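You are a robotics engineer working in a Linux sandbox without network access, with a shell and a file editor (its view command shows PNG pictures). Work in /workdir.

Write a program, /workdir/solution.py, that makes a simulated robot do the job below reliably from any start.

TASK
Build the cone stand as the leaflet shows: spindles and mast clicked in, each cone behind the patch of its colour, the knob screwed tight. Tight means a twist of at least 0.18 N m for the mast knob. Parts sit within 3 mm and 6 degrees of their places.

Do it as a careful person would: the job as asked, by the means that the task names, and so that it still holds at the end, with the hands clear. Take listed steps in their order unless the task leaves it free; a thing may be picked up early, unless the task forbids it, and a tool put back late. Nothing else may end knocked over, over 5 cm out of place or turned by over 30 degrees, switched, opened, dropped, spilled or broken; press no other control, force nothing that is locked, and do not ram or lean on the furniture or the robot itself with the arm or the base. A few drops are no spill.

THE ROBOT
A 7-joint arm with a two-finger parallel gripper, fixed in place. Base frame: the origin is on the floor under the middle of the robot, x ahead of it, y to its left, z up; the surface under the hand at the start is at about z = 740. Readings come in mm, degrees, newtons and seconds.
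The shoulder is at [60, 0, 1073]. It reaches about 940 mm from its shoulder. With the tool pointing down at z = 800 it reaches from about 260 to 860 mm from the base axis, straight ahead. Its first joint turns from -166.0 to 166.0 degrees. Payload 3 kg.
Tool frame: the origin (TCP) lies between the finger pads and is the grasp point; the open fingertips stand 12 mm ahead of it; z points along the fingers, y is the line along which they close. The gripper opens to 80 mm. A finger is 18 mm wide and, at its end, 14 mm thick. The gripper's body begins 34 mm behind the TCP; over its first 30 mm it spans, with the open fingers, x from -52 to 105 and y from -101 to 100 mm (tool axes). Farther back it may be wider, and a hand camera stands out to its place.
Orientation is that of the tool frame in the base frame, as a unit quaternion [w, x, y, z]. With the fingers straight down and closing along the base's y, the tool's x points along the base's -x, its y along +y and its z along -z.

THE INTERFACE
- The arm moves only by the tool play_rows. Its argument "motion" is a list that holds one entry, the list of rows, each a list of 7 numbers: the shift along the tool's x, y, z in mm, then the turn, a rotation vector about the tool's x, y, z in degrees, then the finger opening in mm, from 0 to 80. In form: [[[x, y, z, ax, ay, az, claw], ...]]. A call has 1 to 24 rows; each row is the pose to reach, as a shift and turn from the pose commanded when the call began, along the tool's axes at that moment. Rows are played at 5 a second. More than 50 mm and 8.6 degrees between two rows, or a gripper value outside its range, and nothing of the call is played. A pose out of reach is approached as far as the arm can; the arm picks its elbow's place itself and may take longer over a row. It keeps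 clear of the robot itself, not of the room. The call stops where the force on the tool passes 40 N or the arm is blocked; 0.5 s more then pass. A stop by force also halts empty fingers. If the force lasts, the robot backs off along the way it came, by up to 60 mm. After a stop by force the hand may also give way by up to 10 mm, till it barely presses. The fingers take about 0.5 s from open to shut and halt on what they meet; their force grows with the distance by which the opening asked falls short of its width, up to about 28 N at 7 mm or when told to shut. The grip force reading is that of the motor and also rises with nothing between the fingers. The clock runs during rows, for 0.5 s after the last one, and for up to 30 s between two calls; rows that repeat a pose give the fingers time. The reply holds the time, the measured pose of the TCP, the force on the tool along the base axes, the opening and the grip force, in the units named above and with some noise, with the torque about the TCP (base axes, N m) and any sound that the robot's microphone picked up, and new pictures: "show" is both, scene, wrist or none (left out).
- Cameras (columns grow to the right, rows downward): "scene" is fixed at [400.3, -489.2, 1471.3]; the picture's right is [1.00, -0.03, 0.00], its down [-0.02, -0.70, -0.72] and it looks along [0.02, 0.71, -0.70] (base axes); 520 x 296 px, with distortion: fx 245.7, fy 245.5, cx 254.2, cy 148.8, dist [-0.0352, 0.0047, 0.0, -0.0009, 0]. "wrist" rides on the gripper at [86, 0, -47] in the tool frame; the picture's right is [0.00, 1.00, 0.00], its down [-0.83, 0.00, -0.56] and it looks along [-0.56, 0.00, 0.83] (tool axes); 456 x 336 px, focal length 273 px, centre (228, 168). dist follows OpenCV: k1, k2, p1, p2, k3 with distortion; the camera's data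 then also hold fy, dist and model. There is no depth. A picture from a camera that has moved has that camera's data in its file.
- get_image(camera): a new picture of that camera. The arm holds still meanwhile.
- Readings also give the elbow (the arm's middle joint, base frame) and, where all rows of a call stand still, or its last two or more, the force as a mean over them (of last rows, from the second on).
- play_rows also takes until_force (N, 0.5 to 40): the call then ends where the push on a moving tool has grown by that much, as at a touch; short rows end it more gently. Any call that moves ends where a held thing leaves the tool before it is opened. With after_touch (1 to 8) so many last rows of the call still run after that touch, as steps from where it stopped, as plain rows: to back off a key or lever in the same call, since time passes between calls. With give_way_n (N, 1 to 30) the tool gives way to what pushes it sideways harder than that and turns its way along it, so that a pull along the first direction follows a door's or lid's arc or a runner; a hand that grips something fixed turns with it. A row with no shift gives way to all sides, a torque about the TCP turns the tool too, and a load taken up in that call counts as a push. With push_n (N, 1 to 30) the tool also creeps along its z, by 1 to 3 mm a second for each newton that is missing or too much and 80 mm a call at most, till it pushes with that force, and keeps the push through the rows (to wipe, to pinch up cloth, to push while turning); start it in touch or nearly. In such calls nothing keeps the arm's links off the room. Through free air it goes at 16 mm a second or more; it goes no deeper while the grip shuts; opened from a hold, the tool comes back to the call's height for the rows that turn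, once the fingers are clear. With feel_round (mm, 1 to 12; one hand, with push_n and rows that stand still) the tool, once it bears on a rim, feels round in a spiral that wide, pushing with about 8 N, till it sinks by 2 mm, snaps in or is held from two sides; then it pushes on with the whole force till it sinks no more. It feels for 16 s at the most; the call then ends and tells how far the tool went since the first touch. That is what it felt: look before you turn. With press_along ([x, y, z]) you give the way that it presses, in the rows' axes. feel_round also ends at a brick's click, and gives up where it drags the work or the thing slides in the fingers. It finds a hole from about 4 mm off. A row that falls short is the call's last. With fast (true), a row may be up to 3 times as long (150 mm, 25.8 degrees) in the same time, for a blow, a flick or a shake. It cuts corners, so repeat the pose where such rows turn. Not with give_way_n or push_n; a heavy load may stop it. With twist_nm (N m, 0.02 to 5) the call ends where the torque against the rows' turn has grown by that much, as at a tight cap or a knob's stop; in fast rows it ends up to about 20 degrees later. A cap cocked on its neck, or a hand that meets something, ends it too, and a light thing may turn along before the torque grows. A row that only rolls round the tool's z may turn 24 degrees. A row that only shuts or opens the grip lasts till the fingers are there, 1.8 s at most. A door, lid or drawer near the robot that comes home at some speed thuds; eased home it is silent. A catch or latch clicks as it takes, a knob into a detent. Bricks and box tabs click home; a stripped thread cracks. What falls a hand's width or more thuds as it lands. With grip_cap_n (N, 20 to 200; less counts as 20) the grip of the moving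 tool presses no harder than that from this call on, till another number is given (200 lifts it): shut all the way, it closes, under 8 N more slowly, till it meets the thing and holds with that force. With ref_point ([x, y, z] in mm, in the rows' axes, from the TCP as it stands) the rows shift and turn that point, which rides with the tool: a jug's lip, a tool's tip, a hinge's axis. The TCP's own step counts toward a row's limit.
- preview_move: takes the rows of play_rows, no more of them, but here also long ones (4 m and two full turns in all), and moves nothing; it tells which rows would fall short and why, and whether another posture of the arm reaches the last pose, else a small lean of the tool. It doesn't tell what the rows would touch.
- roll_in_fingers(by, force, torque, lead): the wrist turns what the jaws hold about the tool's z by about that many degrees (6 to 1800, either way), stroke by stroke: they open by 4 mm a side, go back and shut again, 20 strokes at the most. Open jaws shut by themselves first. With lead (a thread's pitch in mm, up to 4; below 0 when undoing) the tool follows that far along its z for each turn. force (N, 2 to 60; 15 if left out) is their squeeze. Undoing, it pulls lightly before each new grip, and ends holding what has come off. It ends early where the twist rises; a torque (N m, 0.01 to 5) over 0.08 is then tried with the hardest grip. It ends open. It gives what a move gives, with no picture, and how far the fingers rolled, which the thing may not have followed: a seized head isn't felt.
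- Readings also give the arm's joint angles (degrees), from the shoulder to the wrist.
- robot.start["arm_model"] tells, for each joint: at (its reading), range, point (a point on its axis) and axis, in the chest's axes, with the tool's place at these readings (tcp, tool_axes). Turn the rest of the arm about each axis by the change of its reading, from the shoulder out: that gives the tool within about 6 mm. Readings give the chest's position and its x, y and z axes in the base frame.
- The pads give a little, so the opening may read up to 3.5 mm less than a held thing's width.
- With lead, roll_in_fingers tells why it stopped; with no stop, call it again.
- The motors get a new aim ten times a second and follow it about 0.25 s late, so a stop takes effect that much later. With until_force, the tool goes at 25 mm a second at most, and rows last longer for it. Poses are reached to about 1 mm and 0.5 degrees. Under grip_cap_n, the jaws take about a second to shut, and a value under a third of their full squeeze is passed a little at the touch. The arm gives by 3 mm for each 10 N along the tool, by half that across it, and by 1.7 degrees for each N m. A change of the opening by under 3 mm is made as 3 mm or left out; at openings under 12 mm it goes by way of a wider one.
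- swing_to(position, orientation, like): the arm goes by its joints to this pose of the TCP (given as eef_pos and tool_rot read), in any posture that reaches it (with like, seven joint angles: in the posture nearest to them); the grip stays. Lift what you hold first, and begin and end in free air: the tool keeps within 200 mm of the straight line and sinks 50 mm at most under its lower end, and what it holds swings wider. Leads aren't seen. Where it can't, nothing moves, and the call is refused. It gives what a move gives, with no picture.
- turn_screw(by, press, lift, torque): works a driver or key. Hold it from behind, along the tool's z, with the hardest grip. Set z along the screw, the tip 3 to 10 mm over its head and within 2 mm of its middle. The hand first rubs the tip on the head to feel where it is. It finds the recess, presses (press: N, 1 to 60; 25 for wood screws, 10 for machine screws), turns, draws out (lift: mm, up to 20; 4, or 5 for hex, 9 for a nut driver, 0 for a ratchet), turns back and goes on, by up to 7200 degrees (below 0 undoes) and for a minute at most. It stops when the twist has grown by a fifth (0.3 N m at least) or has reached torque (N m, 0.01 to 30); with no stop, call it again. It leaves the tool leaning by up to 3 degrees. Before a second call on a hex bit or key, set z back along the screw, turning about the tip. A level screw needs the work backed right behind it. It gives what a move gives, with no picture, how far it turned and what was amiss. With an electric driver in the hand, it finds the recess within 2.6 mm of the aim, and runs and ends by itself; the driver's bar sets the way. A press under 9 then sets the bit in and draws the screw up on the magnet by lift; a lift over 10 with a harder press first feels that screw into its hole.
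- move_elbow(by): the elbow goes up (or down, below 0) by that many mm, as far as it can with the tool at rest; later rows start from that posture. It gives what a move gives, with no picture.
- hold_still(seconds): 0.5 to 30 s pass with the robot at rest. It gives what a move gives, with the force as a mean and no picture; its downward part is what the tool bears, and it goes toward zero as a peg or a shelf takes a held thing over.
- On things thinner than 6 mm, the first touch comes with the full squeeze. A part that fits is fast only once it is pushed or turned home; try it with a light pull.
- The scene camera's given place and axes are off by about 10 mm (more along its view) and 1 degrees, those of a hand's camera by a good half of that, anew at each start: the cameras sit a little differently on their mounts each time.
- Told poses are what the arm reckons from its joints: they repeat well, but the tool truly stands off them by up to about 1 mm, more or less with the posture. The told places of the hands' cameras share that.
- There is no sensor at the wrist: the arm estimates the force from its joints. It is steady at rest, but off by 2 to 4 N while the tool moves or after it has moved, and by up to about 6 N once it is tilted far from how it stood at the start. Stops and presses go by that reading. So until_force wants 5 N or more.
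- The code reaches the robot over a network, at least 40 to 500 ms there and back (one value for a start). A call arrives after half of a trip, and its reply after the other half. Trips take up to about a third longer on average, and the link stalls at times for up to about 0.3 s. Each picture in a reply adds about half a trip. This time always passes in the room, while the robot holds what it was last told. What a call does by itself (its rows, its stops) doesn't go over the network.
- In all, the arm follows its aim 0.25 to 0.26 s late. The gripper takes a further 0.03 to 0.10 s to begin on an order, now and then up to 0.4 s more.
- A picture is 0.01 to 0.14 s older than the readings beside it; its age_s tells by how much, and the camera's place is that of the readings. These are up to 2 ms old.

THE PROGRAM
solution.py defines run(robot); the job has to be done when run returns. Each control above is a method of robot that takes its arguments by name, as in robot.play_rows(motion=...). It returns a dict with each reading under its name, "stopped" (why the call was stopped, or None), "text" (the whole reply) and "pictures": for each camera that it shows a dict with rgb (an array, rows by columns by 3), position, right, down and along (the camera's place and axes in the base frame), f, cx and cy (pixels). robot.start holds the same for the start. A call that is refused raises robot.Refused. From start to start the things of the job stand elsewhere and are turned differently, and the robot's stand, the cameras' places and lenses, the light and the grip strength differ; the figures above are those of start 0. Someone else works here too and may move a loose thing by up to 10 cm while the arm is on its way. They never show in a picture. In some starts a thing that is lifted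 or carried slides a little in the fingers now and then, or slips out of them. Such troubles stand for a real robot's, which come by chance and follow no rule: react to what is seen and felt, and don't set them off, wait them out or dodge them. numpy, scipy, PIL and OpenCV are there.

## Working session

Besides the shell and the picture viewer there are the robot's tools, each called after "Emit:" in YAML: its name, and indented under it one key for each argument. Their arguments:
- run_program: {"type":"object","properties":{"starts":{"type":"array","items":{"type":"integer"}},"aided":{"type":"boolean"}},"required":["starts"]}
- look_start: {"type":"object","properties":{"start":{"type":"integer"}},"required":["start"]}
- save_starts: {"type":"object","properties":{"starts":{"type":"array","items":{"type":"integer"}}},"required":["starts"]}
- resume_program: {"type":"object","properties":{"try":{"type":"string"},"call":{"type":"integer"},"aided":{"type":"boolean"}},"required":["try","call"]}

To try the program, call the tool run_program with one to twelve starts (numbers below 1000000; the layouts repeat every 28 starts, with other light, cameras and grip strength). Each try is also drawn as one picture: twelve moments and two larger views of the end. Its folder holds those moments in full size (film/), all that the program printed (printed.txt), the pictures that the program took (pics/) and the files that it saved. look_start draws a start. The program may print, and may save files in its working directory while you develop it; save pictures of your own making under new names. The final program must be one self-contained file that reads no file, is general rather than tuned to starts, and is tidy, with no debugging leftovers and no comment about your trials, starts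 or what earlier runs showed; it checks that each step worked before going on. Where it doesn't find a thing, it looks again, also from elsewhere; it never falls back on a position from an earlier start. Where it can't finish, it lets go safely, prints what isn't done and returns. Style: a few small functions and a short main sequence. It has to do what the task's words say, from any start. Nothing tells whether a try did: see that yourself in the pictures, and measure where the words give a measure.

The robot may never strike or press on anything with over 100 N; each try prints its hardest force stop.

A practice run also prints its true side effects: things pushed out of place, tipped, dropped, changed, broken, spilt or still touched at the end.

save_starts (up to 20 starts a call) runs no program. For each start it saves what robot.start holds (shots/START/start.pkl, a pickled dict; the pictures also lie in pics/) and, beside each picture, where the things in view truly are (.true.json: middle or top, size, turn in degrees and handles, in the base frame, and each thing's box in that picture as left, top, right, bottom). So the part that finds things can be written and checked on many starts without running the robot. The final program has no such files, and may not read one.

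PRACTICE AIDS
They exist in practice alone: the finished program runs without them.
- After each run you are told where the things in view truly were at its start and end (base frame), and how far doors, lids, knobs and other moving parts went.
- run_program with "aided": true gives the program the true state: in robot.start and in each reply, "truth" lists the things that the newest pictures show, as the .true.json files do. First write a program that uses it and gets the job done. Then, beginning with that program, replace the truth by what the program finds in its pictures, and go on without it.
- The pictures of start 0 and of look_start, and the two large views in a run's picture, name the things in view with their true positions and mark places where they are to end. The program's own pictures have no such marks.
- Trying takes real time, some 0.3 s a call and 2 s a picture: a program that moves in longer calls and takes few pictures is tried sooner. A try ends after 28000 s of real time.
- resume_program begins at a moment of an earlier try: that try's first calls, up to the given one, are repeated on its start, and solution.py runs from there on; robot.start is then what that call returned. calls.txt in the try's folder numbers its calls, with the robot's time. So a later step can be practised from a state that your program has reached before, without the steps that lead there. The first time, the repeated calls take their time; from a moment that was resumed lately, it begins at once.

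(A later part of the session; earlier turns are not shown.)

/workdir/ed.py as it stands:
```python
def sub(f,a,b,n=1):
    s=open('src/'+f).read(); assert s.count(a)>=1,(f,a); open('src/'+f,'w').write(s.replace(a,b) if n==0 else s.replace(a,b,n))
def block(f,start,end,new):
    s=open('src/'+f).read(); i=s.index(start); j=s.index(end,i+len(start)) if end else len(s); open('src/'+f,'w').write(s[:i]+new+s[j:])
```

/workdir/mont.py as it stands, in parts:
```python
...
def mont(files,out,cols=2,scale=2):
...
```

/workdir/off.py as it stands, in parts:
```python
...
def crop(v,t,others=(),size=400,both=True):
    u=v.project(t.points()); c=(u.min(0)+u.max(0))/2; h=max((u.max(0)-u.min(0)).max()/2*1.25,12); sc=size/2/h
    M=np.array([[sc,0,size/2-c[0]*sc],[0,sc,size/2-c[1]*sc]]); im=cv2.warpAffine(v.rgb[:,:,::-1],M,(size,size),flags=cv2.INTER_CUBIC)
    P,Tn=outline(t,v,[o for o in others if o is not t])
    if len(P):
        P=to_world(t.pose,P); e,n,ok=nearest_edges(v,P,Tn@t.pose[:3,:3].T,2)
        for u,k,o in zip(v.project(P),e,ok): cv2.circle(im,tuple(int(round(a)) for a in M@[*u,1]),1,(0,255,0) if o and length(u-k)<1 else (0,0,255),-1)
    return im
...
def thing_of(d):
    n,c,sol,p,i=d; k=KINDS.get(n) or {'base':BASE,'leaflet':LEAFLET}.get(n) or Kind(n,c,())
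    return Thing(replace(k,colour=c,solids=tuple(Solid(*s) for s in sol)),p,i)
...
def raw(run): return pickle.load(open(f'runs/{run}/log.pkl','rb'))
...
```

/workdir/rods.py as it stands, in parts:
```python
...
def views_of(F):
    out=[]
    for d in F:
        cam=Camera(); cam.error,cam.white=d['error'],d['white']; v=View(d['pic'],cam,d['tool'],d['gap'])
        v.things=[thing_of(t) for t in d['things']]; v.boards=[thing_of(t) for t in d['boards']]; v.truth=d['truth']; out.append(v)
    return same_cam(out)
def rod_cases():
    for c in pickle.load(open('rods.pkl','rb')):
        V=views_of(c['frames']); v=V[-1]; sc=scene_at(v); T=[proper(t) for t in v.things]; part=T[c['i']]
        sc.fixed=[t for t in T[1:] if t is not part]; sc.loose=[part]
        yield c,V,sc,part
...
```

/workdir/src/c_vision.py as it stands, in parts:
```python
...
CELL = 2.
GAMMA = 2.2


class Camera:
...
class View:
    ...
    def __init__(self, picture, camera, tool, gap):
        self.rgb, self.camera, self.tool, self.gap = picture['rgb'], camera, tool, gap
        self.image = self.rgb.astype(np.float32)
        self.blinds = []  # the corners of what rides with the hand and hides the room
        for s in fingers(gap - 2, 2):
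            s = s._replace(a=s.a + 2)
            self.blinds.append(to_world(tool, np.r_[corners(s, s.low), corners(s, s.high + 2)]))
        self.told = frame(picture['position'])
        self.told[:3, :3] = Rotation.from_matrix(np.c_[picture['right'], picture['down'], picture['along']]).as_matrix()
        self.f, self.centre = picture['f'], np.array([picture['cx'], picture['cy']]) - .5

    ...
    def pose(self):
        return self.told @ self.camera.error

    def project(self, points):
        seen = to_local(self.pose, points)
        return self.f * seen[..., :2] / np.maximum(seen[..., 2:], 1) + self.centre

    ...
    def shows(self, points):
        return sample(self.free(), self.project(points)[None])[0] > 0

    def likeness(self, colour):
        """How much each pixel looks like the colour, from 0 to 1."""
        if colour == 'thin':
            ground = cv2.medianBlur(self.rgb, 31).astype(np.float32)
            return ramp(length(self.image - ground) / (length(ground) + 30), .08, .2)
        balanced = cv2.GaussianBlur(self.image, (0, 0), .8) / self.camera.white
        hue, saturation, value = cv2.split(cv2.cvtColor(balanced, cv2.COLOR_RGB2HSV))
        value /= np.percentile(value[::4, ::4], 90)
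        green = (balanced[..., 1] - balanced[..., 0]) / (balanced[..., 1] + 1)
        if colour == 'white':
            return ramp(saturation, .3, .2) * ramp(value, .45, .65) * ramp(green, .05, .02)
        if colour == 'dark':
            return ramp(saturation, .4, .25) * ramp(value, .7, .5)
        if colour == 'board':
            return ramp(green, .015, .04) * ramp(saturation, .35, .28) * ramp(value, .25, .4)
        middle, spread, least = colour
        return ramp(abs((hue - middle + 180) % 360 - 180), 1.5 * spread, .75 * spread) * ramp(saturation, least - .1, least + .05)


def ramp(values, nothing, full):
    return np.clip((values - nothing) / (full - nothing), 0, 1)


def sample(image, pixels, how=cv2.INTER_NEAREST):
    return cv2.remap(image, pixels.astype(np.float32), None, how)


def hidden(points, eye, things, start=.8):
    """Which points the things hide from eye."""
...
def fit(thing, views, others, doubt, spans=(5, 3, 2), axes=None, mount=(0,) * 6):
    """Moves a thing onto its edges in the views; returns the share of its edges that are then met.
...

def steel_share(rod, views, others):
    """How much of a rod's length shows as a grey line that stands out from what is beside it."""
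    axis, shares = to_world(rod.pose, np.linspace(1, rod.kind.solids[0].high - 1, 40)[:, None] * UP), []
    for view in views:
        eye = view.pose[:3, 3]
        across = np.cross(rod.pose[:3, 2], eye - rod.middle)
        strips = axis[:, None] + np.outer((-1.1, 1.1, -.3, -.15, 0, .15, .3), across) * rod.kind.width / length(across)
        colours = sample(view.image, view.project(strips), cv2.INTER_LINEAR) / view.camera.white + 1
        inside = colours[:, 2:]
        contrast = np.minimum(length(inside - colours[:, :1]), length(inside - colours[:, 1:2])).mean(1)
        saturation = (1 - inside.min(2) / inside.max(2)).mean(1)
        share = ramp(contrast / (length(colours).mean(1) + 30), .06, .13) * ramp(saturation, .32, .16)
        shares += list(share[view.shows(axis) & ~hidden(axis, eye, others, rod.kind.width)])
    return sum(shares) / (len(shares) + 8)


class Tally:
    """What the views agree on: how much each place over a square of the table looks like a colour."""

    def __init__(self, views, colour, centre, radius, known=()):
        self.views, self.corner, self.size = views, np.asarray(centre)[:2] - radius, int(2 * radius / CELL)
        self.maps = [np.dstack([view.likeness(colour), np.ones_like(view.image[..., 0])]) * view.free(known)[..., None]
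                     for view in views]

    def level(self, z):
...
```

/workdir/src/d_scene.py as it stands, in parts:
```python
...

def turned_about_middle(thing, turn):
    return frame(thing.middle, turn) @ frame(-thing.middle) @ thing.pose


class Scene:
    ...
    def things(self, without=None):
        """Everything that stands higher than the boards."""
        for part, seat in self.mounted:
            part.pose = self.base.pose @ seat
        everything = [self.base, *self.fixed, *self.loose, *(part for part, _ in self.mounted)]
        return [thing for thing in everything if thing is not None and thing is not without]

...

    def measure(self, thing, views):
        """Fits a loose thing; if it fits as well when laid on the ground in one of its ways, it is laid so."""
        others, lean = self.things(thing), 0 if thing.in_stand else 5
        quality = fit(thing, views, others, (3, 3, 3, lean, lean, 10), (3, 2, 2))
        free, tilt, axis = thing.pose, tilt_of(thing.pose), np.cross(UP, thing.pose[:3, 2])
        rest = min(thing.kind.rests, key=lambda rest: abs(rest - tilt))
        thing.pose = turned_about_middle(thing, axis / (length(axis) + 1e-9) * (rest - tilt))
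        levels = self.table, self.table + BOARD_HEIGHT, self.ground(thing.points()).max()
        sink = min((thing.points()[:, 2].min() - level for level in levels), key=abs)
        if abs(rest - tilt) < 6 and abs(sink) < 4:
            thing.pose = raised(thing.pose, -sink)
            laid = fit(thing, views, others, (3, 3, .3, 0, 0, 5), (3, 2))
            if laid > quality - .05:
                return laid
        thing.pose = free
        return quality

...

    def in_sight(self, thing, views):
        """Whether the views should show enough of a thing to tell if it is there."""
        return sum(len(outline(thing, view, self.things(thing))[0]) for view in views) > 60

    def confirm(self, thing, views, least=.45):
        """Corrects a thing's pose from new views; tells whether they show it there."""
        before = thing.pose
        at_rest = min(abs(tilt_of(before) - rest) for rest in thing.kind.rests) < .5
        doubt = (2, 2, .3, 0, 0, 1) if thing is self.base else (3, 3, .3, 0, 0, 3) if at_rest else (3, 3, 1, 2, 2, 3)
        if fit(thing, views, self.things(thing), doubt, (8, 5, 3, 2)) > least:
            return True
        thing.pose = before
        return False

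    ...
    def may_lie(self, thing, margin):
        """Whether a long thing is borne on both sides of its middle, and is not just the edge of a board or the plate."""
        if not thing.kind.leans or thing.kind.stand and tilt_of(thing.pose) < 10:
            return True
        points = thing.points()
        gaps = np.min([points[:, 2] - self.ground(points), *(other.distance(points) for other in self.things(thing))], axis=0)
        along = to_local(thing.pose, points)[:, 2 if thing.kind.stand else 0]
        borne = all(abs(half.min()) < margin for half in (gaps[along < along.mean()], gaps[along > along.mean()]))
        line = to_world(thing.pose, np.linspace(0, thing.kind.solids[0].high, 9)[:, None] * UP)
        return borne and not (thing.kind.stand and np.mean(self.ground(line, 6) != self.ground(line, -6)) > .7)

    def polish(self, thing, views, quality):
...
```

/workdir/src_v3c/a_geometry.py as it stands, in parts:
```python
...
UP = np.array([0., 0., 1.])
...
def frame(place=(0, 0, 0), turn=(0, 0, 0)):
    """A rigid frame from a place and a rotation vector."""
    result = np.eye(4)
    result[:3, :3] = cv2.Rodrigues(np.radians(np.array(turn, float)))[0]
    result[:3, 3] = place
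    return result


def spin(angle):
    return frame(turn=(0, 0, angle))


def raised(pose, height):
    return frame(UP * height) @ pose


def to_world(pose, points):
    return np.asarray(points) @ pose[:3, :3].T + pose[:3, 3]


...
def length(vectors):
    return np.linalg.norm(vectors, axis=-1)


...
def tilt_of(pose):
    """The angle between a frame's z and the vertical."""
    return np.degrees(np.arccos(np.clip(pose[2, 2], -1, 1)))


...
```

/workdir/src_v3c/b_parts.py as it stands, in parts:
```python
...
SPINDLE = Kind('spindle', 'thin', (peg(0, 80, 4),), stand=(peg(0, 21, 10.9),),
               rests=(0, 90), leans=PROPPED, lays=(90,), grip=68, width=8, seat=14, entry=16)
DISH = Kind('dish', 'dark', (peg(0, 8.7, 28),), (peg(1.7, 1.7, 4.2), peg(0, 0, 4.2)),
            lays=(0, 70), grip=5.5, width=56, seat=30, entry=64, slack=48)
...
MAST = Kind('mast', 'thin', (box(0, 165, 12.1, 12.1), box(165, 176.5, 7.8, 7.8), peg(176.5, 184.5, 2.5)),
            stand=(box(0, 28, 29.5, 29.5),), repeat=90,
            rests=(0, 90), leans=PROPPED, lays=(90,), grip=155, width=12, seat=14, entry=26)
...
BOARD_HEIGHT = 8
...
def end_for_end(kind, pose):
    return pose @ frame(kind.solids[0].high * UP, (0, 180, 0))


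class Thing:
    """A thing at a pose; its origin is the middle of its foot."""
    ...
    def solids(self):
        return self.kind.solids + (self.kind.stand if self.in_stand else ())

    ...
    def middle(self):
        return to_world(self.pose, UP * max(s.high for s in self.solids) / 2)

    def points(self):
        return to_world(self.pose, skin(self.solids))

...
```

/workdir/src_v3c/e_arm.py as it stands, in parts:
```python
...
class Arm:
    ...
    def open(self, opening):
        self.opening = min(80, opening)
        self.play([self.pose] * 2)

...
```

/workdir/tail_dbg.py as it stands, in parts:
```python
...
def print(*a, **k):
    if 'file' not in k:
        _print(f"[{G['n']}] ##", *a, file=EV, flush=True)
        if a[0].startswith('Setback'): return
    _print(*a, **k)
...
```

View /workdir/v/a.png

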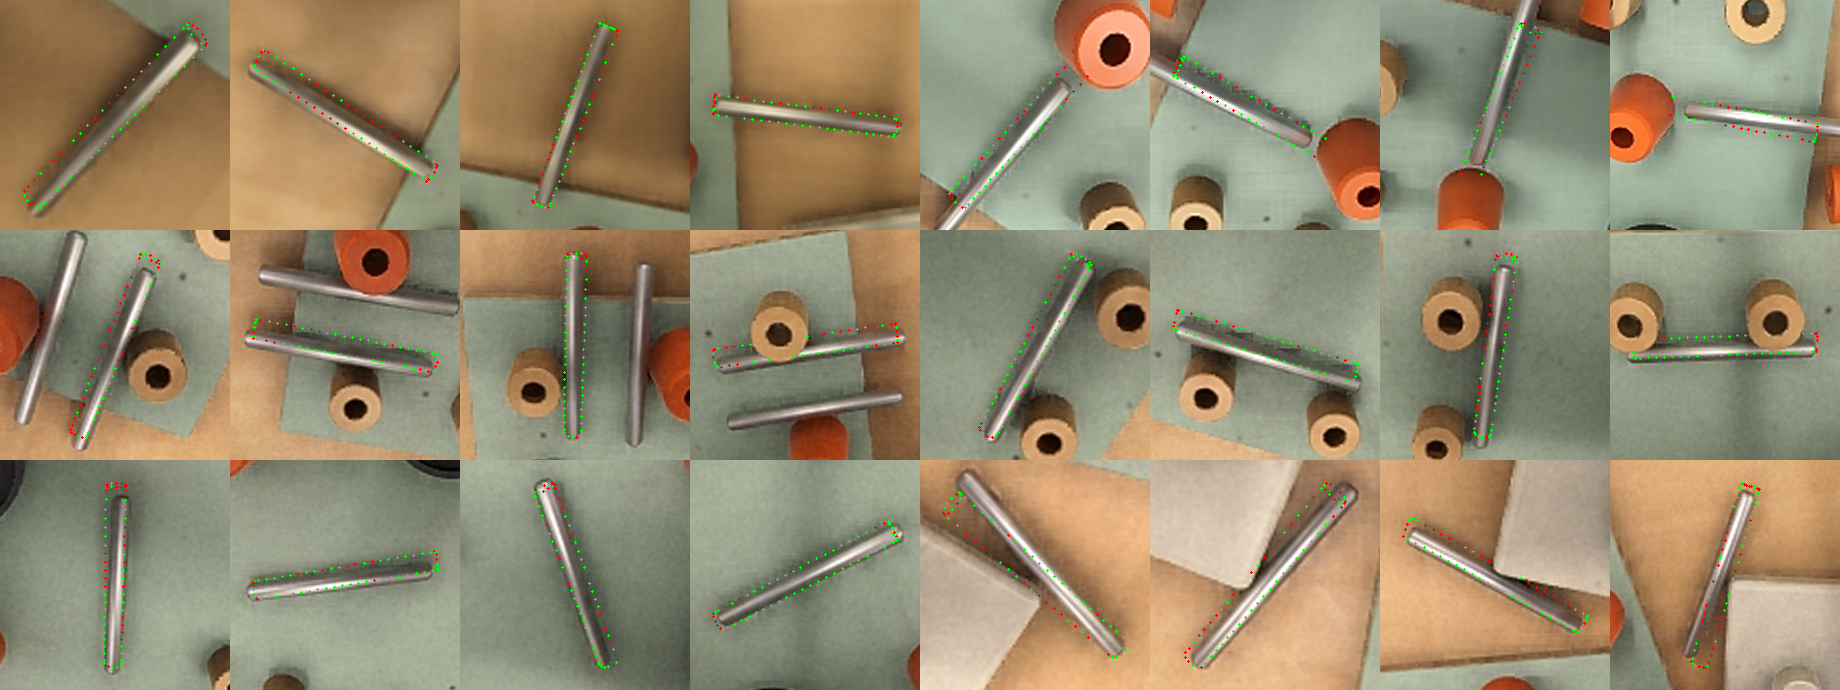

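```bash
cd /workdir && cat > t43.py <<'E'
from rods import *
def steel(self):
    balanced=cv2.GaussianBlur(self.image,(0,0),.8)/self.camera.white+4
    ground=cv2.medianBlur(self.rgb,35).astype(np.float32)/self.camera.white+4
    tint,gt=(im/im.mean(2,keepdims=True)-1 for im in (balanced,ground))
    paler=((gt-tint)*gt).sum(2)/(length(gt)**2+.002)
    shade=abs(balanced.mean(2)/ground.mean(2)-1)
    neutral=ramp(length(tint)-.5*length(gt),.09,.04)
    return neutral*np.maximum(ramp(paler,.2,.5),ramp(shade,.08,.22)*ramp(length(gt),.09,.05))
if __name__=='__main__':
  ims=[]
  for r,ks in (('020_start27',(97,)),('020_start1',(92,104)),('020_start2',(203,156)),('020_start13',(44,33))):
    L=raw(r)
    for k in ks:
        v=views_of([L[k]])[0]; ims+=[v.rgb[:,:,::-1],cv2.cvtColor((steel(v)*255).astype(np.uint8),cv2.COLOR_GRAY2BGR)]
  mont(ims[:12],'v/a.png',4,1)
E
OMP_NUM_THREADS=1 python3 t43.py
```

```text
(no output)
```

View /workdir/v/a.png

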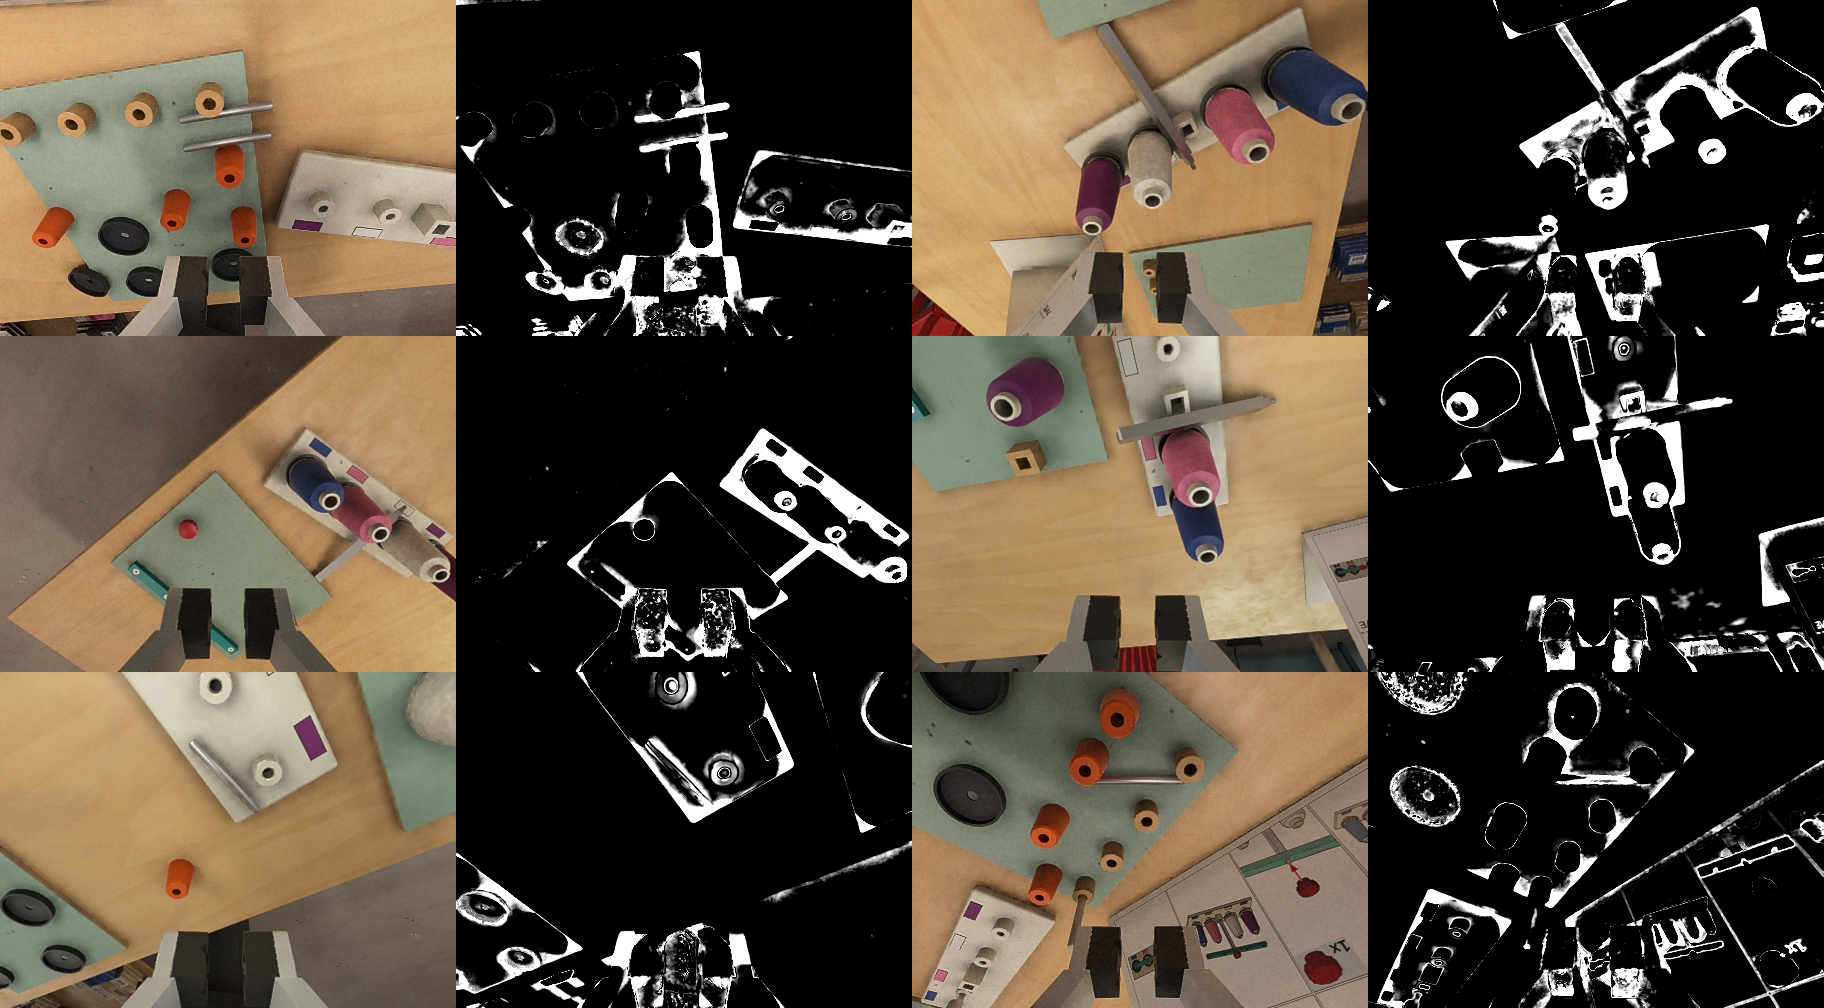

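```bash
cd /workdir && cat > trace.py <<'E'
ACROSS = np.array([-1, 1, -.4, -.2, 0, .2, .4])  # in widths of a rod: its two sides, then across it

def steel_along(view, axes, width):
    """How much each point on the axes of rods looks like steel: paler than both sides, or on white of another shade."""
    across = np.cross(axes[:, -1:] - axes[:, :1], view.pose[:3, 3] - axes[:, :1])
    strips = axes[:, :, None] + (across / length(across)[..., None])[:, :, None] * width * ACROSS[:, None]
    colours = sample(view.balanced, view.project(strips).reshape(len(axes), -1, 2), cv2.INTER_LINEAR).reshape(strips.shape) + 4
    shade = colours.mean(-1)
    tint = colours / shade[..., None] - 1
    side, inside = tint[:, :, :2, None], tint[:, :, None, 2:]
    paler = ramp(((side - inside) * side).sum(-1) / (length(side) ** 2 + .002), .2, .6)
    shaded = ramp(abs(shade[:, :, None, 2:] / shade[:, :, :2, None] - 1), .05, .2) * ramp(length(side), .09, .05)
    grey = ramp(length(inside) - length(side) / 2, .12, .06)
    return (grey * np.maximum(paler, shaded)).min(2).mean(-1)


def trace(rod, views, others, doubt, rounds=10, count=120):
    """Moves a shiny rod, whose gleam would pass for an edge, to where the views show steel; returns the share that does."""
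    heights = np.r_[-6, -2, np.linspace(1, rod.kind.solids[0].high - 1, 20), rod.kind.solids[-1].high + np.array([2, 6])]
    signs = np.where((heights > 0) & (heights < rod.kind.solids[0].high), 1, -1)
    views = [view for view in views if view.shows(rod.points()[::7]).mean() > .15]
    line, dice = to_world(rod.pose, heights[:, None] * UP) - rod.middle, np.random.default_rng(0)
    mean, spread = np.zeros(6), np.array(doubt, float)
    for _ in range(rounds):
        moves = mean + spread * dice.normal(size=(count, 6))
        axes = rod.middle + moves[:, None, :3] + line @ Rotation.from_rotvec(-moves[:, 3:], degrees=True).as_matrix()
        best = moves[np.argsort(sum(steel_along(view, axes, rod.kind.width) @ signs for view in views))[-count // 8:]]
        mean, spread = best.mean(0), (spread + 2 * best.std(0)) / 3
    rod.pose = frame(rod.middle + mean[:3], mean[3:]) @ frame(-rod.middle) @ rod.pose
    axis = to_world(rod.pose, heights[signs > 0, None] * UP)
    shares = np.concatenate([steel_along(view, axis[None], rod.kind.width)[0][view.shows(axis) & ~hidden(axis, view.pose[:3, 3], others, rod.kind.width)] for view in views])
    return shares.sum() / (len(shares) + 4)
E
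cat > t44.py <<'E'
from rods import *
exec(open('trace.py').read())
REAL={5,6,7,10,32,62,63,99,102,103,104,106,81,92,96}; NOT={38,67,87}; ph=[]; ims=[]; t0=time.time()
for j,(c,V,sc,part) in enumerate(rod_cases()):
    real=(c['truth'] is not None or j in REAL) and j not in NOT
    if tilt_of(part.pose)<20: continue
    for v in V: v.balanced=cv2.GaussianBlur(v.image,(0,0),.8)/v.camera.white
    if not any(v.shows(part.points()[::7]).mean()>.15 for v in V): continue
    q=trace(part,V,sc.things(part),(6,6,4,6,6,6)); x=c['truth']
    if real:
        print(j,c['name'][:4],f'{q:.2f}',part.middle.round(0),round(tilt_of(part.pose)),(x['centre']-part.middle).round(1) if x else '',x['tilt'] if x else '','' if sc.may_lie(part,4) else 'NOLIE')
        if j in (83,91,33,64,21,96,9,22): ims+=[crop(v,part,sc.things(part),230) for v in V]
    else: ph.append((round(float(q),2),j))
print(sorted(ph)[::-1][:12]); print(time.time()-t0); mont(ims,'v/a.png',8,1)
E
time OMP_NUM_THREADS=1 python3 t44.py | pr -2 -t -w 170
```

```text
0 spin 0.75 [613. 438. 746.] 90 [-0.7  1.  -1.8] 90				     73 spin 0.88 [637. 172. 755.] 91 [ 9.3 -8.7  3.4] 90 NOLIE
4 spin 0.78 [688. 290. 759.] 90 [ -6.2 -14.7  34.6] 0				     81 spin 0.66 [575. 375. 752.] 91
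5 mast 0.90 [790. 272. 774.] 100   NOLIE					     83 spin 0.77 [596. 393. 753.] 91 [-0.   0.	 -1.2] 90
6 mast 0.92 [467. 493. 759.] 91	  NOLIE						     84 spin 0.77 [596. 393. 753.] 91 [-0.3  0.5 -0.8] 90
7 mast 0.93 [822. 205. 752.] 91	  NOLIE						     85 spin 0.77 [597. 392. 752.] 90 [-0.6  0.6 -0.4] 90
8 spin 0.78 [588. 426. 746.] 91 [-1.  -0.1 -2.2] 90				     89 spin 0.70 [574. 375. 752.] 92 [21.5 17.6 -0. ] 90
9 spin 0.74 [667. 112. 758.] 91 [ 1.1 -1.1  0.4] 90				     91 spin 0.77 [533. 453. 753.] 90 [-1.2  0.6 -0.7] 90
10 mast 0.92 [928. 297. 756.] 94   NOLIE					     92 spin 0.74 [601. 316. 745.] 91
11 spin 0.57 [746. 636. 745.] 90 [ 0.6 -6.2 -1.5] 90				     93 spin 0.77 [533. 453. 752.] 91 [-1.1  0.8 -0.2] 90
21 spin 0.77 [554. 546. 749.] 82 [-0.5	0.8 -1.3] 96				     95 spin 0.70 [474. 448. 752.] 89 [-0.1  0.5 -0.4] 90
22 spin 0.72 [723. 282. 752.] 92 [ 4.7 -1.3  5.7] 90 NOLIE			     96 spin 0.72 [601. 317. 746.] 92
27 spin 0.69 [551. 362. 745.] 92 [-1.  -1.2 -1. ] 90				     97 spin 0.70 [475. 448. 753.] 90 [-0.7  0.7 -0.9] 90
33 spin 0.75 [409. 493. 754.] 91 [-0.1	0.3 -1.6] 90				     99 mast 0.90 [828. 173. 756.] 95	NOLIE
41 spin 0.76 [409. 493. 754.] 90 [-0.1	0.4 -1.6] 90				     100 spin 0.74 [563. 516. 744.] 90 [-0.7  0.  -0.2] 90
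52 spin 0.78 [578. 462. 746.] 90 [ 0.4	0.1 -1.7] 90				     101 spin 0.83 [417. 614. 753.] 90 [-1.1 -0.3 -1.3] 90
54 spin 0.82 [574. 410. 753.] 82 [ 1.2 -0.2 -2.6] 99				     102 mast 0.88 [772. 385. 759.] 96	 NOLIE
62 mast 0.89 [742. 124. 766.] 89   NOLIE					     103 mast 0.88 [775. 384. 757.] 95	 NOLIE
63 mast 0.81 [435. 326. 760.] 90   NOLIE					     104 mast 0.89 [771. 386. 758.] 97	 NOLIE
64 spin 0.71 [433. 441. 753.] 91 [ 1.1 -0.6 -0.6] 90				     106 mast 0.90 [772. 385. 758.] 96	 NOLIE
65 spin 0.72 [258. 756. 747.] 91 [-0.1 -0.8 -3.3] 90				     107 spin 0.71 [268. 718. 746.] 91 [-0.5  0.6 -2.3] 90
68 spin 0.70 [433. 441. 752.] 92 [ 1.2 -1.1 -0.4] 90				     108 spin 0.80 [569. 564. 750.] 92 [-0.8 -1.3 -6.4] 90
69 spin 0.79 [604. 482. 746.] 90 [-0.8	0.7 -2.5] 90				     109 spin 0.81 [568. 565. 750.] 91 [-0.4 -1.8 -5.5] 90
70 spin 0.78 [551. 563. 745.] 90 [-0.3	0.  -1.4] 90				     110 spin 0.80 [569. 564. 749.] 92 [-0.6 -1.3 -5.2] 90
71 spin 0.77 [653. 394. 746.] 90 [-0.3	0.1 -2.2] 90				     [(0.91, 51), (0.62, 39), (0.33, 50), (0.31, 57), (0.27, 29), (0.25, 56), (0.25, 44),
72 spin 0.73 [710. 469. 745.] 89 [-0.4 -0.3 -1.2] 90				     17.465720891952515
real	0m18.592s
user	0m16.270s
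sys	0m0.348s
```

View /workdir/v/a.png

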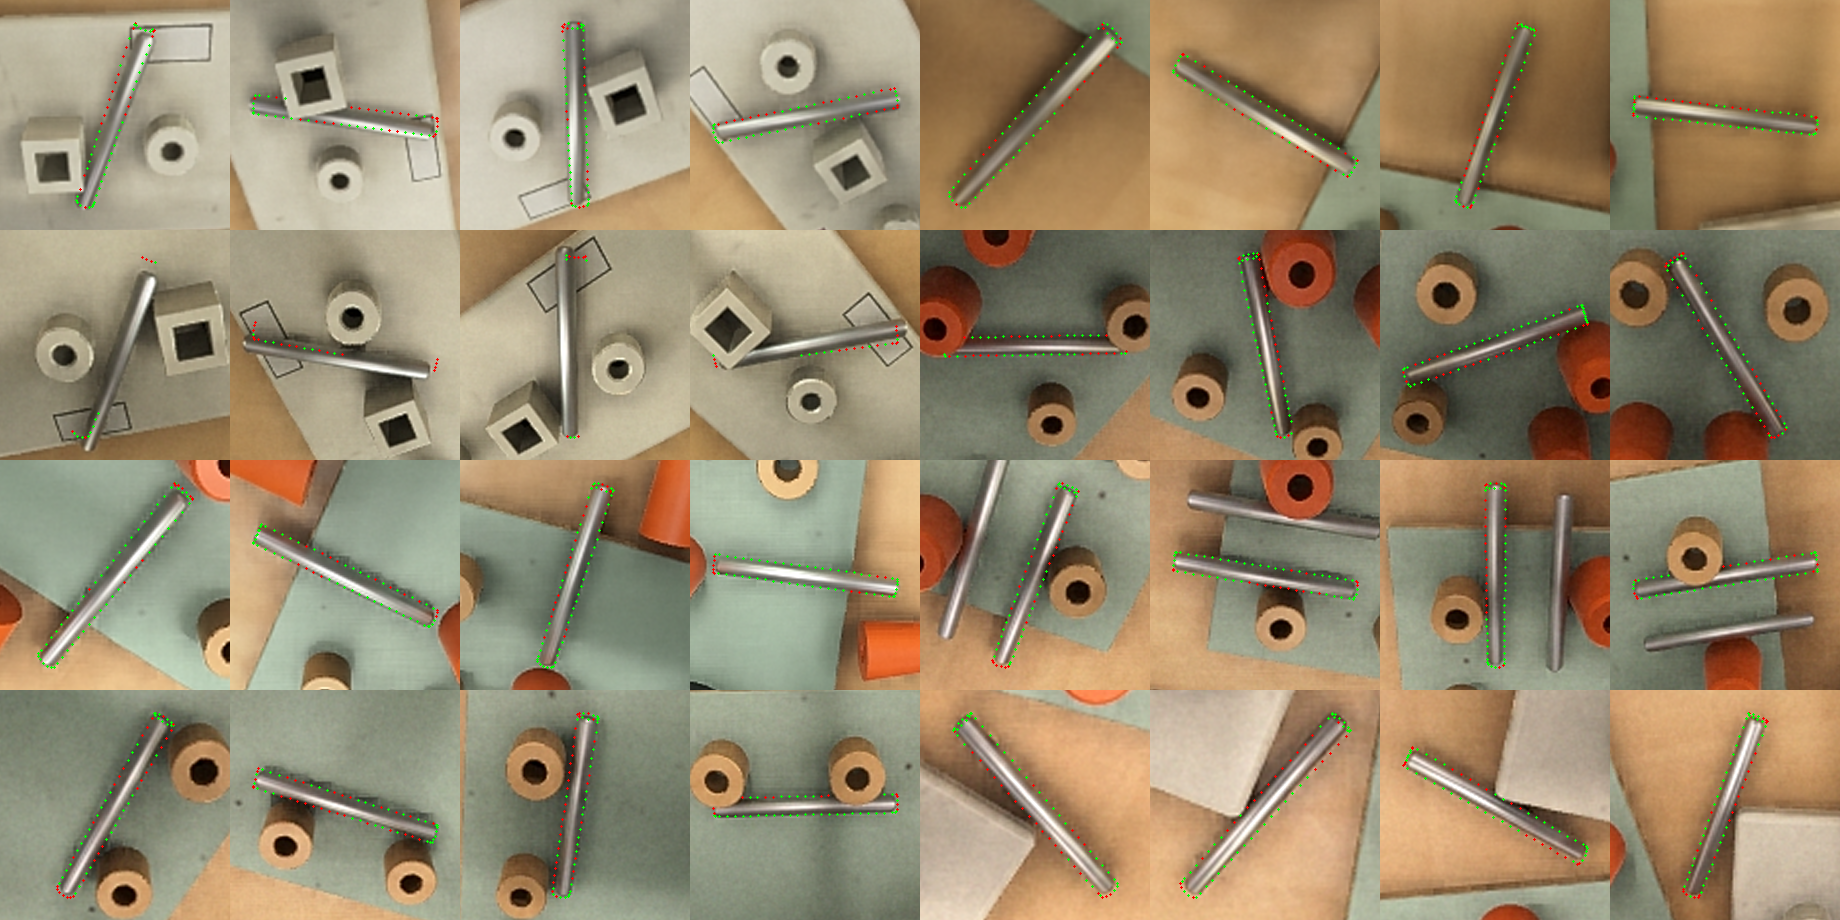

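```bash
cd /workdir && python3 - <<'E'
from ed import *
block('c_vision.py','def steel_share(','class Tally:','''def steel_along(view, axes, width):
    """How much each point on the axes of rods looks like steel: paler than both its sides, or a shade off white ones."""
    across = np.cross(axes[:, -1:] - axes[:, :1], view.pose[:3, 3] - axes[:, :1])
    strips = axes[:, :, None] + (across / length(across)[..., None])[:, :, None] * width * ACROSS[:, None]
    pixels = view.project(strips).reshape(len(axes), -1, 2)
    colours = sample(view.smooth, pixels, cv2.INTER_LINEAR).reshape(strips.shape) / view.camera.white + 4
    shade = colours.mean(-1)
    tint = colours / shade[..., None] - 1
    side, inside = tint[:, :, :2, None], tint[:, :, None, 2:]
    paler = ramp(((side - inside) * side).sum(-1) / (length(side) ** 2 + .002), .2, .6)
    shaded = ramp(abs(shade[:, :, None, 2:] / shade[:, :, :2, None] - 1), .05, .2) * ramp(length(side), .09, .05)
    grey = ramp(length(inside) - length(side) / 2, .12, .06)
    return (grey * np.maximum(paler, shaded)).min(2).mean(-1)


def trace(rod, views, others, doubt):
    """Moves a rod, whose gleam would pass for an edge, onto the steel in the views; returns how well it covers it."""
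    views = [view for view in views if view.shows(rod.points()[::7]).mean() > .15]
    if not views:
        return 0
    heights = np.r_[-6, -2, rod.kind.solids[-1].high + np.array([2, 6]), np.linspace(1, rod.kind.solids[0].high - 1, 20)]
    line, signs = to_world(rod.pose, heights[:, None] * UP) - rod.middle, np.sign(np.arange(len(heights)) - 3.5)
    mean, spread, dice = np.zeros(6), np.array(doubt, float), np.random.default_rng(0)
    for _ in range(10):
        moves = mean + spread * dice.normal(size=(120, 6))
        axes = rod.middle + moves[:, None, :3] + line @ Rotation.from_rotvec(-moves[:, 3:], degrees=True).as_matrix()
        best = moves[np.argsort(sum(steel_along(view, axes, rod.kind.width) @ signs for view in views))[-15:]]
        mean, spread = best.mean(0), (spread + 2 * best.std(0)) / 3
    rod.pose = frame(rod.middle + mean[:3], mean[3:]) @ frame(-rod.middle) @ rod.pose
    axis = to_world(rod.pose, heights[:, None] * UP)
    seen = np.array([view.shows(axis) & ~hidden(axis, view.pose[:3, 3], others, rod.kind.width) for view in views])
    steel = seen * np.concatenate([steel_along(view, axis[None], rod.kind.width) for view in views])
    return steel[:, 4:].sum() / (seen[:, 4:].sum() + 4) - steel[:, [0, 3]].sum() / (seen[:, [0, 3]].sum() + 2) / 2


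''')
sub('c_vision.py','GAMMA = 2.2\n','GAMMA = 2.2\nACROSS = np.array([-1, 1, -.4, -.2, 0, .2, .4])  # in widths of a rod: beside it, then on it\n')
sub('c_vision.py','''        self.image = self.rgb.astype(np.float32)
''','''        self.image = self.rgb.astype(np.float32)
        self.smooth = cv2.GaussianBlur(self.image, (0, 0), .8)
''')
block('c_vision.py',"        if colour == 'thin':","        hue, saturation","        balanced = self.smooth / self.camera.white\n")
sub('c_vision.py',"""        if colour == 'white':
""","""        if colour == 'steel':
            ground = cv2.medianBlur(self.rgb, 31).astype(np.float32)
            return ramp(length(self.image - ground) / (length(ground) + 30), .08, .2) * ramp(saturation, .42, .28)
        if colour == 'white':
""")
for f in ('b_parts.py','d_scene.py'): sub(f,"'thin'","'steel'",0)
block('d_scene.py','    def measure(self','    def in_sight','''    def adjust(self, thing, views, doubt, spans):
        """Fits a thing to the views in the way that suits it; returns how well they then show it."""
        if thing.kind is SPINDLE and is_fallen_rod(thing):
            return trace(thing, views, self.things(thing), doubt)
        return fit(thing, views, self.things(thing), doubt, spans)

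    def measure(self, thing, views):
        """Fits a loose thing; if it fits as well when laid on the ground in one of its ways, it is laid so."""
        lean = 0 if thing.in_stand else 5
        quality = self.adjust(thing, views, (3, 3, 3, lean, lean, 10), (3, 2, 2))
        free, tilt, axis = thing.pose, tilt_of(thing.pose), np.cross(UP, thing.pose[:3, 2])
        rest = min(thing.kind.rests, key=lambda rest: abs(rest - tilt))
        thing.pose = turned_about_middle(thing, axis / (length(axis) + 1e-9) * (rest - tilt))
        levels = self.table, self.table + BOARD_HEIGHT, self.ground(thing.points()).max()
        sink = min((thing.points()[:, 2].min() - level for level in levels), key=abs)
        if is_fallen_rod(thing):
            sink = thing.points()[:, 2].min() - self.ground(thing.middle)
        if abs(rest - tilt) < 6 and abs(sink) < (8 if is_fallen_rod(thing) else 4):
            thing.pose, propped = raised(thing.pose, -sink), self.may_lie(Thing(thing.kind, free), 4)
            laid = self.adjust(thing, views, (3, 3, .3, 0, 0, 5), (3, 2))
            if laid > quality - (.05 if propped else .25) and self.may_lie(thing, 4):
                return laid
        thing.pose = free
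        return quality

    def examine(self, thing, views):
        """Measures a thing from a rough guess; at the edge of a board or of the plate it may lean."""
        if not is_fallen_rod(thing):
            fit(thing, views, self.things(thing), (8, 8, 4, 0, 0, 15), (10, 7, 5))
        elif trace(thing, views, self.things(thing), (8, 8, 5, 7, 7, 7)) < .35:
            return 0
        starts, results = [thing.pose], []
        if thing.kind is DISH and np.ptp(self.ground(thing.points())) > 0:
            middle = np.r_[thing.middle[:2], self.ground(thing.points()).max() + 4]
            starts += [frame(middle, 15 * spin(angle)[:3, 0]) @ frame(-4.4 * UP) for angle in range(0, 360, 45)]
        elif thing.kind is MAST:
            ways = [raised(thing.pose, -4), raised(end_for_end(MAST, thing.pose), -4)] if is_fallen_rod(thing) else starts
            starts = [way @ spin(turn) for way in ways for turn in (0, 30, 60)]
        elif tilt_of(thing.pose) > 20 and not thing.kind.stand:
            fit(thing, views, self.things(thing), (12, 12, 5, 8, 8, 10), (thing.kind.width // 2, 10, 7, 5))
            starts.append(thing.pose)
        for thing.pose in starts:
            if thing.kind is MAST and is_fallen_rod(thing):
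                fit(thing, views, self.things(thing), (8, 8, 4, 4, 4, 4), (10, 7, 5))
            results.append((self.measure(thing, views), thing.pose))
        quality, thing.pose = max(results, key=lambda result: result[0])
        return quality

''')
sub('d_scene.py',"        if fit(thing, views, self.things(thing), doubt, (8, 5, 3, 2)) > least:","        if self.adjust(thing, views, doubt, (8, 5, 3, 2)) > least:")
sub('d_scene.py','def turned_about_middle','''def is_fallen_rod(thing):
    return bool(thing.kind.stand) and tilt_of(thing.pose) > 20


def turned_about_middle''')
sub('d_scene.py',"""        borne = all(abs(half.min()) < margin for half in (gaps[along < along.mean()], gaps[along > along.mean()]))
        line = to_world(thing.pose, np.linspace(0, thing.kind.solids[0].high, 9)[:, None] * UP)
        return borne and not (thing.kind.stand and np.mean(self.ground(line, 6) != self.ground(line, -6)) > .7)
""","""        return all(abs(half.min()) < margin for half in (gaps[along < along.mean()], gaps[along > along.mean()]))
""")
sub('d_scene.py',"borne on both sides of its middle, and is not just the edge of a board or the plate.","borne on both sides of its middle.")
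E
sed -i "s/Kind(n,c,())/Kind(n,c,())/; s/    n,c,sol,p,i=d; k=/    n,c,sol,p,i=d; c='steel' if c=='thin' else c; k=/" off.py
cat > t41.py <<'E'
from rods import *
REAL={5,6,7,10,32,62,63,99,102,103,104,106,81,92,96}; NOT={38,67,87}; ph=[]; ims=[]
for j,(c,V,sc,part) in enumerate(rod_cases()):
    real=(c['truth'] is not None or j in REAL) and j not in NOT
    if tilt_of(part.pose)<20: continue
    q=sc.examine(part,V); x=c['truth']
    if real: print(j,c['name'][:4],f'{q:.2f}',part.middle.round(0),round(tilt_of(part.pose)),(x['centre']-part.middle).round(1) if x else '',x['tilt'] if x else '','' if sc.may_lie(part,4) else 'NOLIE')
    else: ph.append((round(float(q),2),j))
    if str(j) in sys.argv[1:]: ims+=[crop(v,part,sc.things(part),230) for v in V]
print(sorted(ph)[::-1][:6])
if ims: mont(ims,'v/a.png',8,1)
E
time OMP_NUM_THREADS=1 python3 t41.py | pr -2 -t -w 170
```

```text
0 spin 0.75 [613. 438. 746.] 90 [-0.7  1.  -1.6] 90				     73 spin 0.85 [637. 171. 758.] 90 [ 9.  -8.4  0.4] 90
4 spin 0.76 [688. 290. 759.] 90 [ -6.  -14.8  34.6] 0				     81 spin 0.66 [575. 375. 752.] 90
5 mast 0.81 [789. 274. 768.] 100						     83 spin 0.77 [596. 393. 753.] 90 [-0.2  0.4 -0.7] 90
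6 mast 0.87 [469. 492. 754.] 90							     84 spin 0.77 [596. 392. 753.] 90 [-0.3  0.6 -0.7] 90
7 mast 0.90 [823. 204. 746.] 90							     85 spin 0.77 [597. 392. 752.] 90 [-0.6  0.6 -0.5] 90
8 spin 0.77 [588. 426. 746.] 90 [-0.9 -0.2 -1.8] 90				     89 spin 0.70 [575. 375. 752.] 90 [21.3 17.8 -0.1] 90
9 spin 0.73 [666. 111. 759.] 90 [ 1.8 -0.3 -0.7] 90				     91 spin 0.76 [533. 453. 753.] 90 [-1.2  0.6 -0.6] 90
10 mast 0.83 [929. 298. 752.] 94						     92 spin 0.74 [601. 316. 744.] 90
11 spin 0.57 [748. 636. 745.] 90 [-0.6 -6.5 -0.6] 90				     93 spin 0.75 [533. 453. 752.] 90 [-1.   0.8 -0.1] 90
21 spin 0.77 [554. 546. 749.] 82 [-0.6	0.9 -1.2] 96				     95 spin 0.69 [474. 449. 753.] 90 [ 0.1  0.4 -0.6] 90
22 spin 0.72 [724. 279. 759.] 90 [ 3.6	1.6 -0.6] 90				     96 spin 0.74 [600. 316. 744.] 90
27 spin 0.69 [551. 362. 745.] 90 [-0.9 -0.8 -0.7] 90				     97 spin 0.70 [475. 448. 753.] 90 [-0.6  0.7 -0.8] 90
33 spin 0.73 [409. 493. 753.] 90 [-0.2	0.4 -1.4] 90				     99 mast 0.81 [833. 168. 751.] 93
41 spin 0.74 [409. 493. 753.] 90 [-0.2	0.1 -0.9] 90				     100 spin 0.74 [563. 516. 744.] 90 [-0.8  0.1 -0.1] 90
52 spin 0.78 [578. 462. 746.] 90 [ 0.4	0.1 -1.6] 90				     101 spin 0.83 [417. 614. 753.] 90 [-1.1 -0.3 -1.4] 90
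54 spin 0.80 [574. 410. 753.] 82 [ 1.2 -0.2 -2.6] 99				     102 mast 0.76 [789. 378. 752.] 86
62 mast 0.85 [741. 124. 761.] 90						     103 mast 0.75 [794. 375. 752.] 86
63 mast 0.83 [436. 326. 755.] 90						     104 mast 0.73 [790. 377. 752.] 86
64 spin 0.71 [433. 441. 752.] 90 [ 1.  -0.7 -0.4] 90				     106 mast 0.75 [789. 378. 752.] 86
65 spin 0.71 [259. 756. 745.] 90 [-0.5 -0.8 -0.7] 90				     107 spin 0.71 [268. 719. 744.] 90 [-0.5 -0.  -0.3] 90
68 spin 0.70 [433. 441. 752.] 90 [ 0.9 -0.9 -0.5] 90				     108 spin 0.75 [568. 565. 745.] 90 [-0.3 -1.8 -1. ] 90
69 spin 0.78 [604. 482. 746.] 90 [-0.7	0.6 -1.6] 90				     109 spin 0.77 [568. 564. 745.] 90 [-0.3 -1.2 -1.1] 90
70 spin 0.78 [551. 563. 745.] 90 [-0.3 -0.  -1.1] 90				     110 spin 0.77 [568. 564. 745.] 90 [-0.4 -1.4 -1.3] 90
71 spin 0.77 [653. 394. 746.] 90 [-0.5 -0.  -2. ] 90				     [(0.57, 51), (0.36, 39), (0.0, 120), (0.0, 118), (0.0, 117), (0.0, 116)]
72 spin 0.73 [710. 469. 745.] 90 [-0.4 -0.3 -1.1] 90
real	0m38.068s
user	0m35.215s
sys	0m0.436s
```

```bash
cd /workdir && python3 - <<'E'
from ed import *
sub('d_scene.py',"""            starts = [way @ spin(turn) for way in ways for turn in (0, 30, 60)]
""","""            slides = (-12, 0, 12) if is_fallen_rod(thing) else (0,)
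            starts = [way @ frame(slide * UP, turn * UP) for way in ways for slide in slides for turn in (0, 30, 60)]
""")
E
OMP_NUM_THREADS=1 python3 t41.py 73 11 51 22 | grep mast
```

```text
5 mast 0.86 [781. 280. 770.] 81   
6 mast 0.87 [469. 492. 754.] 90   
7 mast 0.90 [823. 204. 746.] 90   
10 mast 0.83 [929. 298. 752.] 94   
62 mast 0.85 [741. 124. 761.] 90   
63 mast 0.83 [436. 326. 755.] 90   
99 mast 0.81 [833. 168. 751.] 93   
102 mast 0.86 [780. 382. 751.] 94   
103 mast 0.81 [797. 374. 752.] 86   
104 mast 0.84 [780. 382. 751.] 94   
106 mast 0.85 [780. 382. 751.] 94   
```

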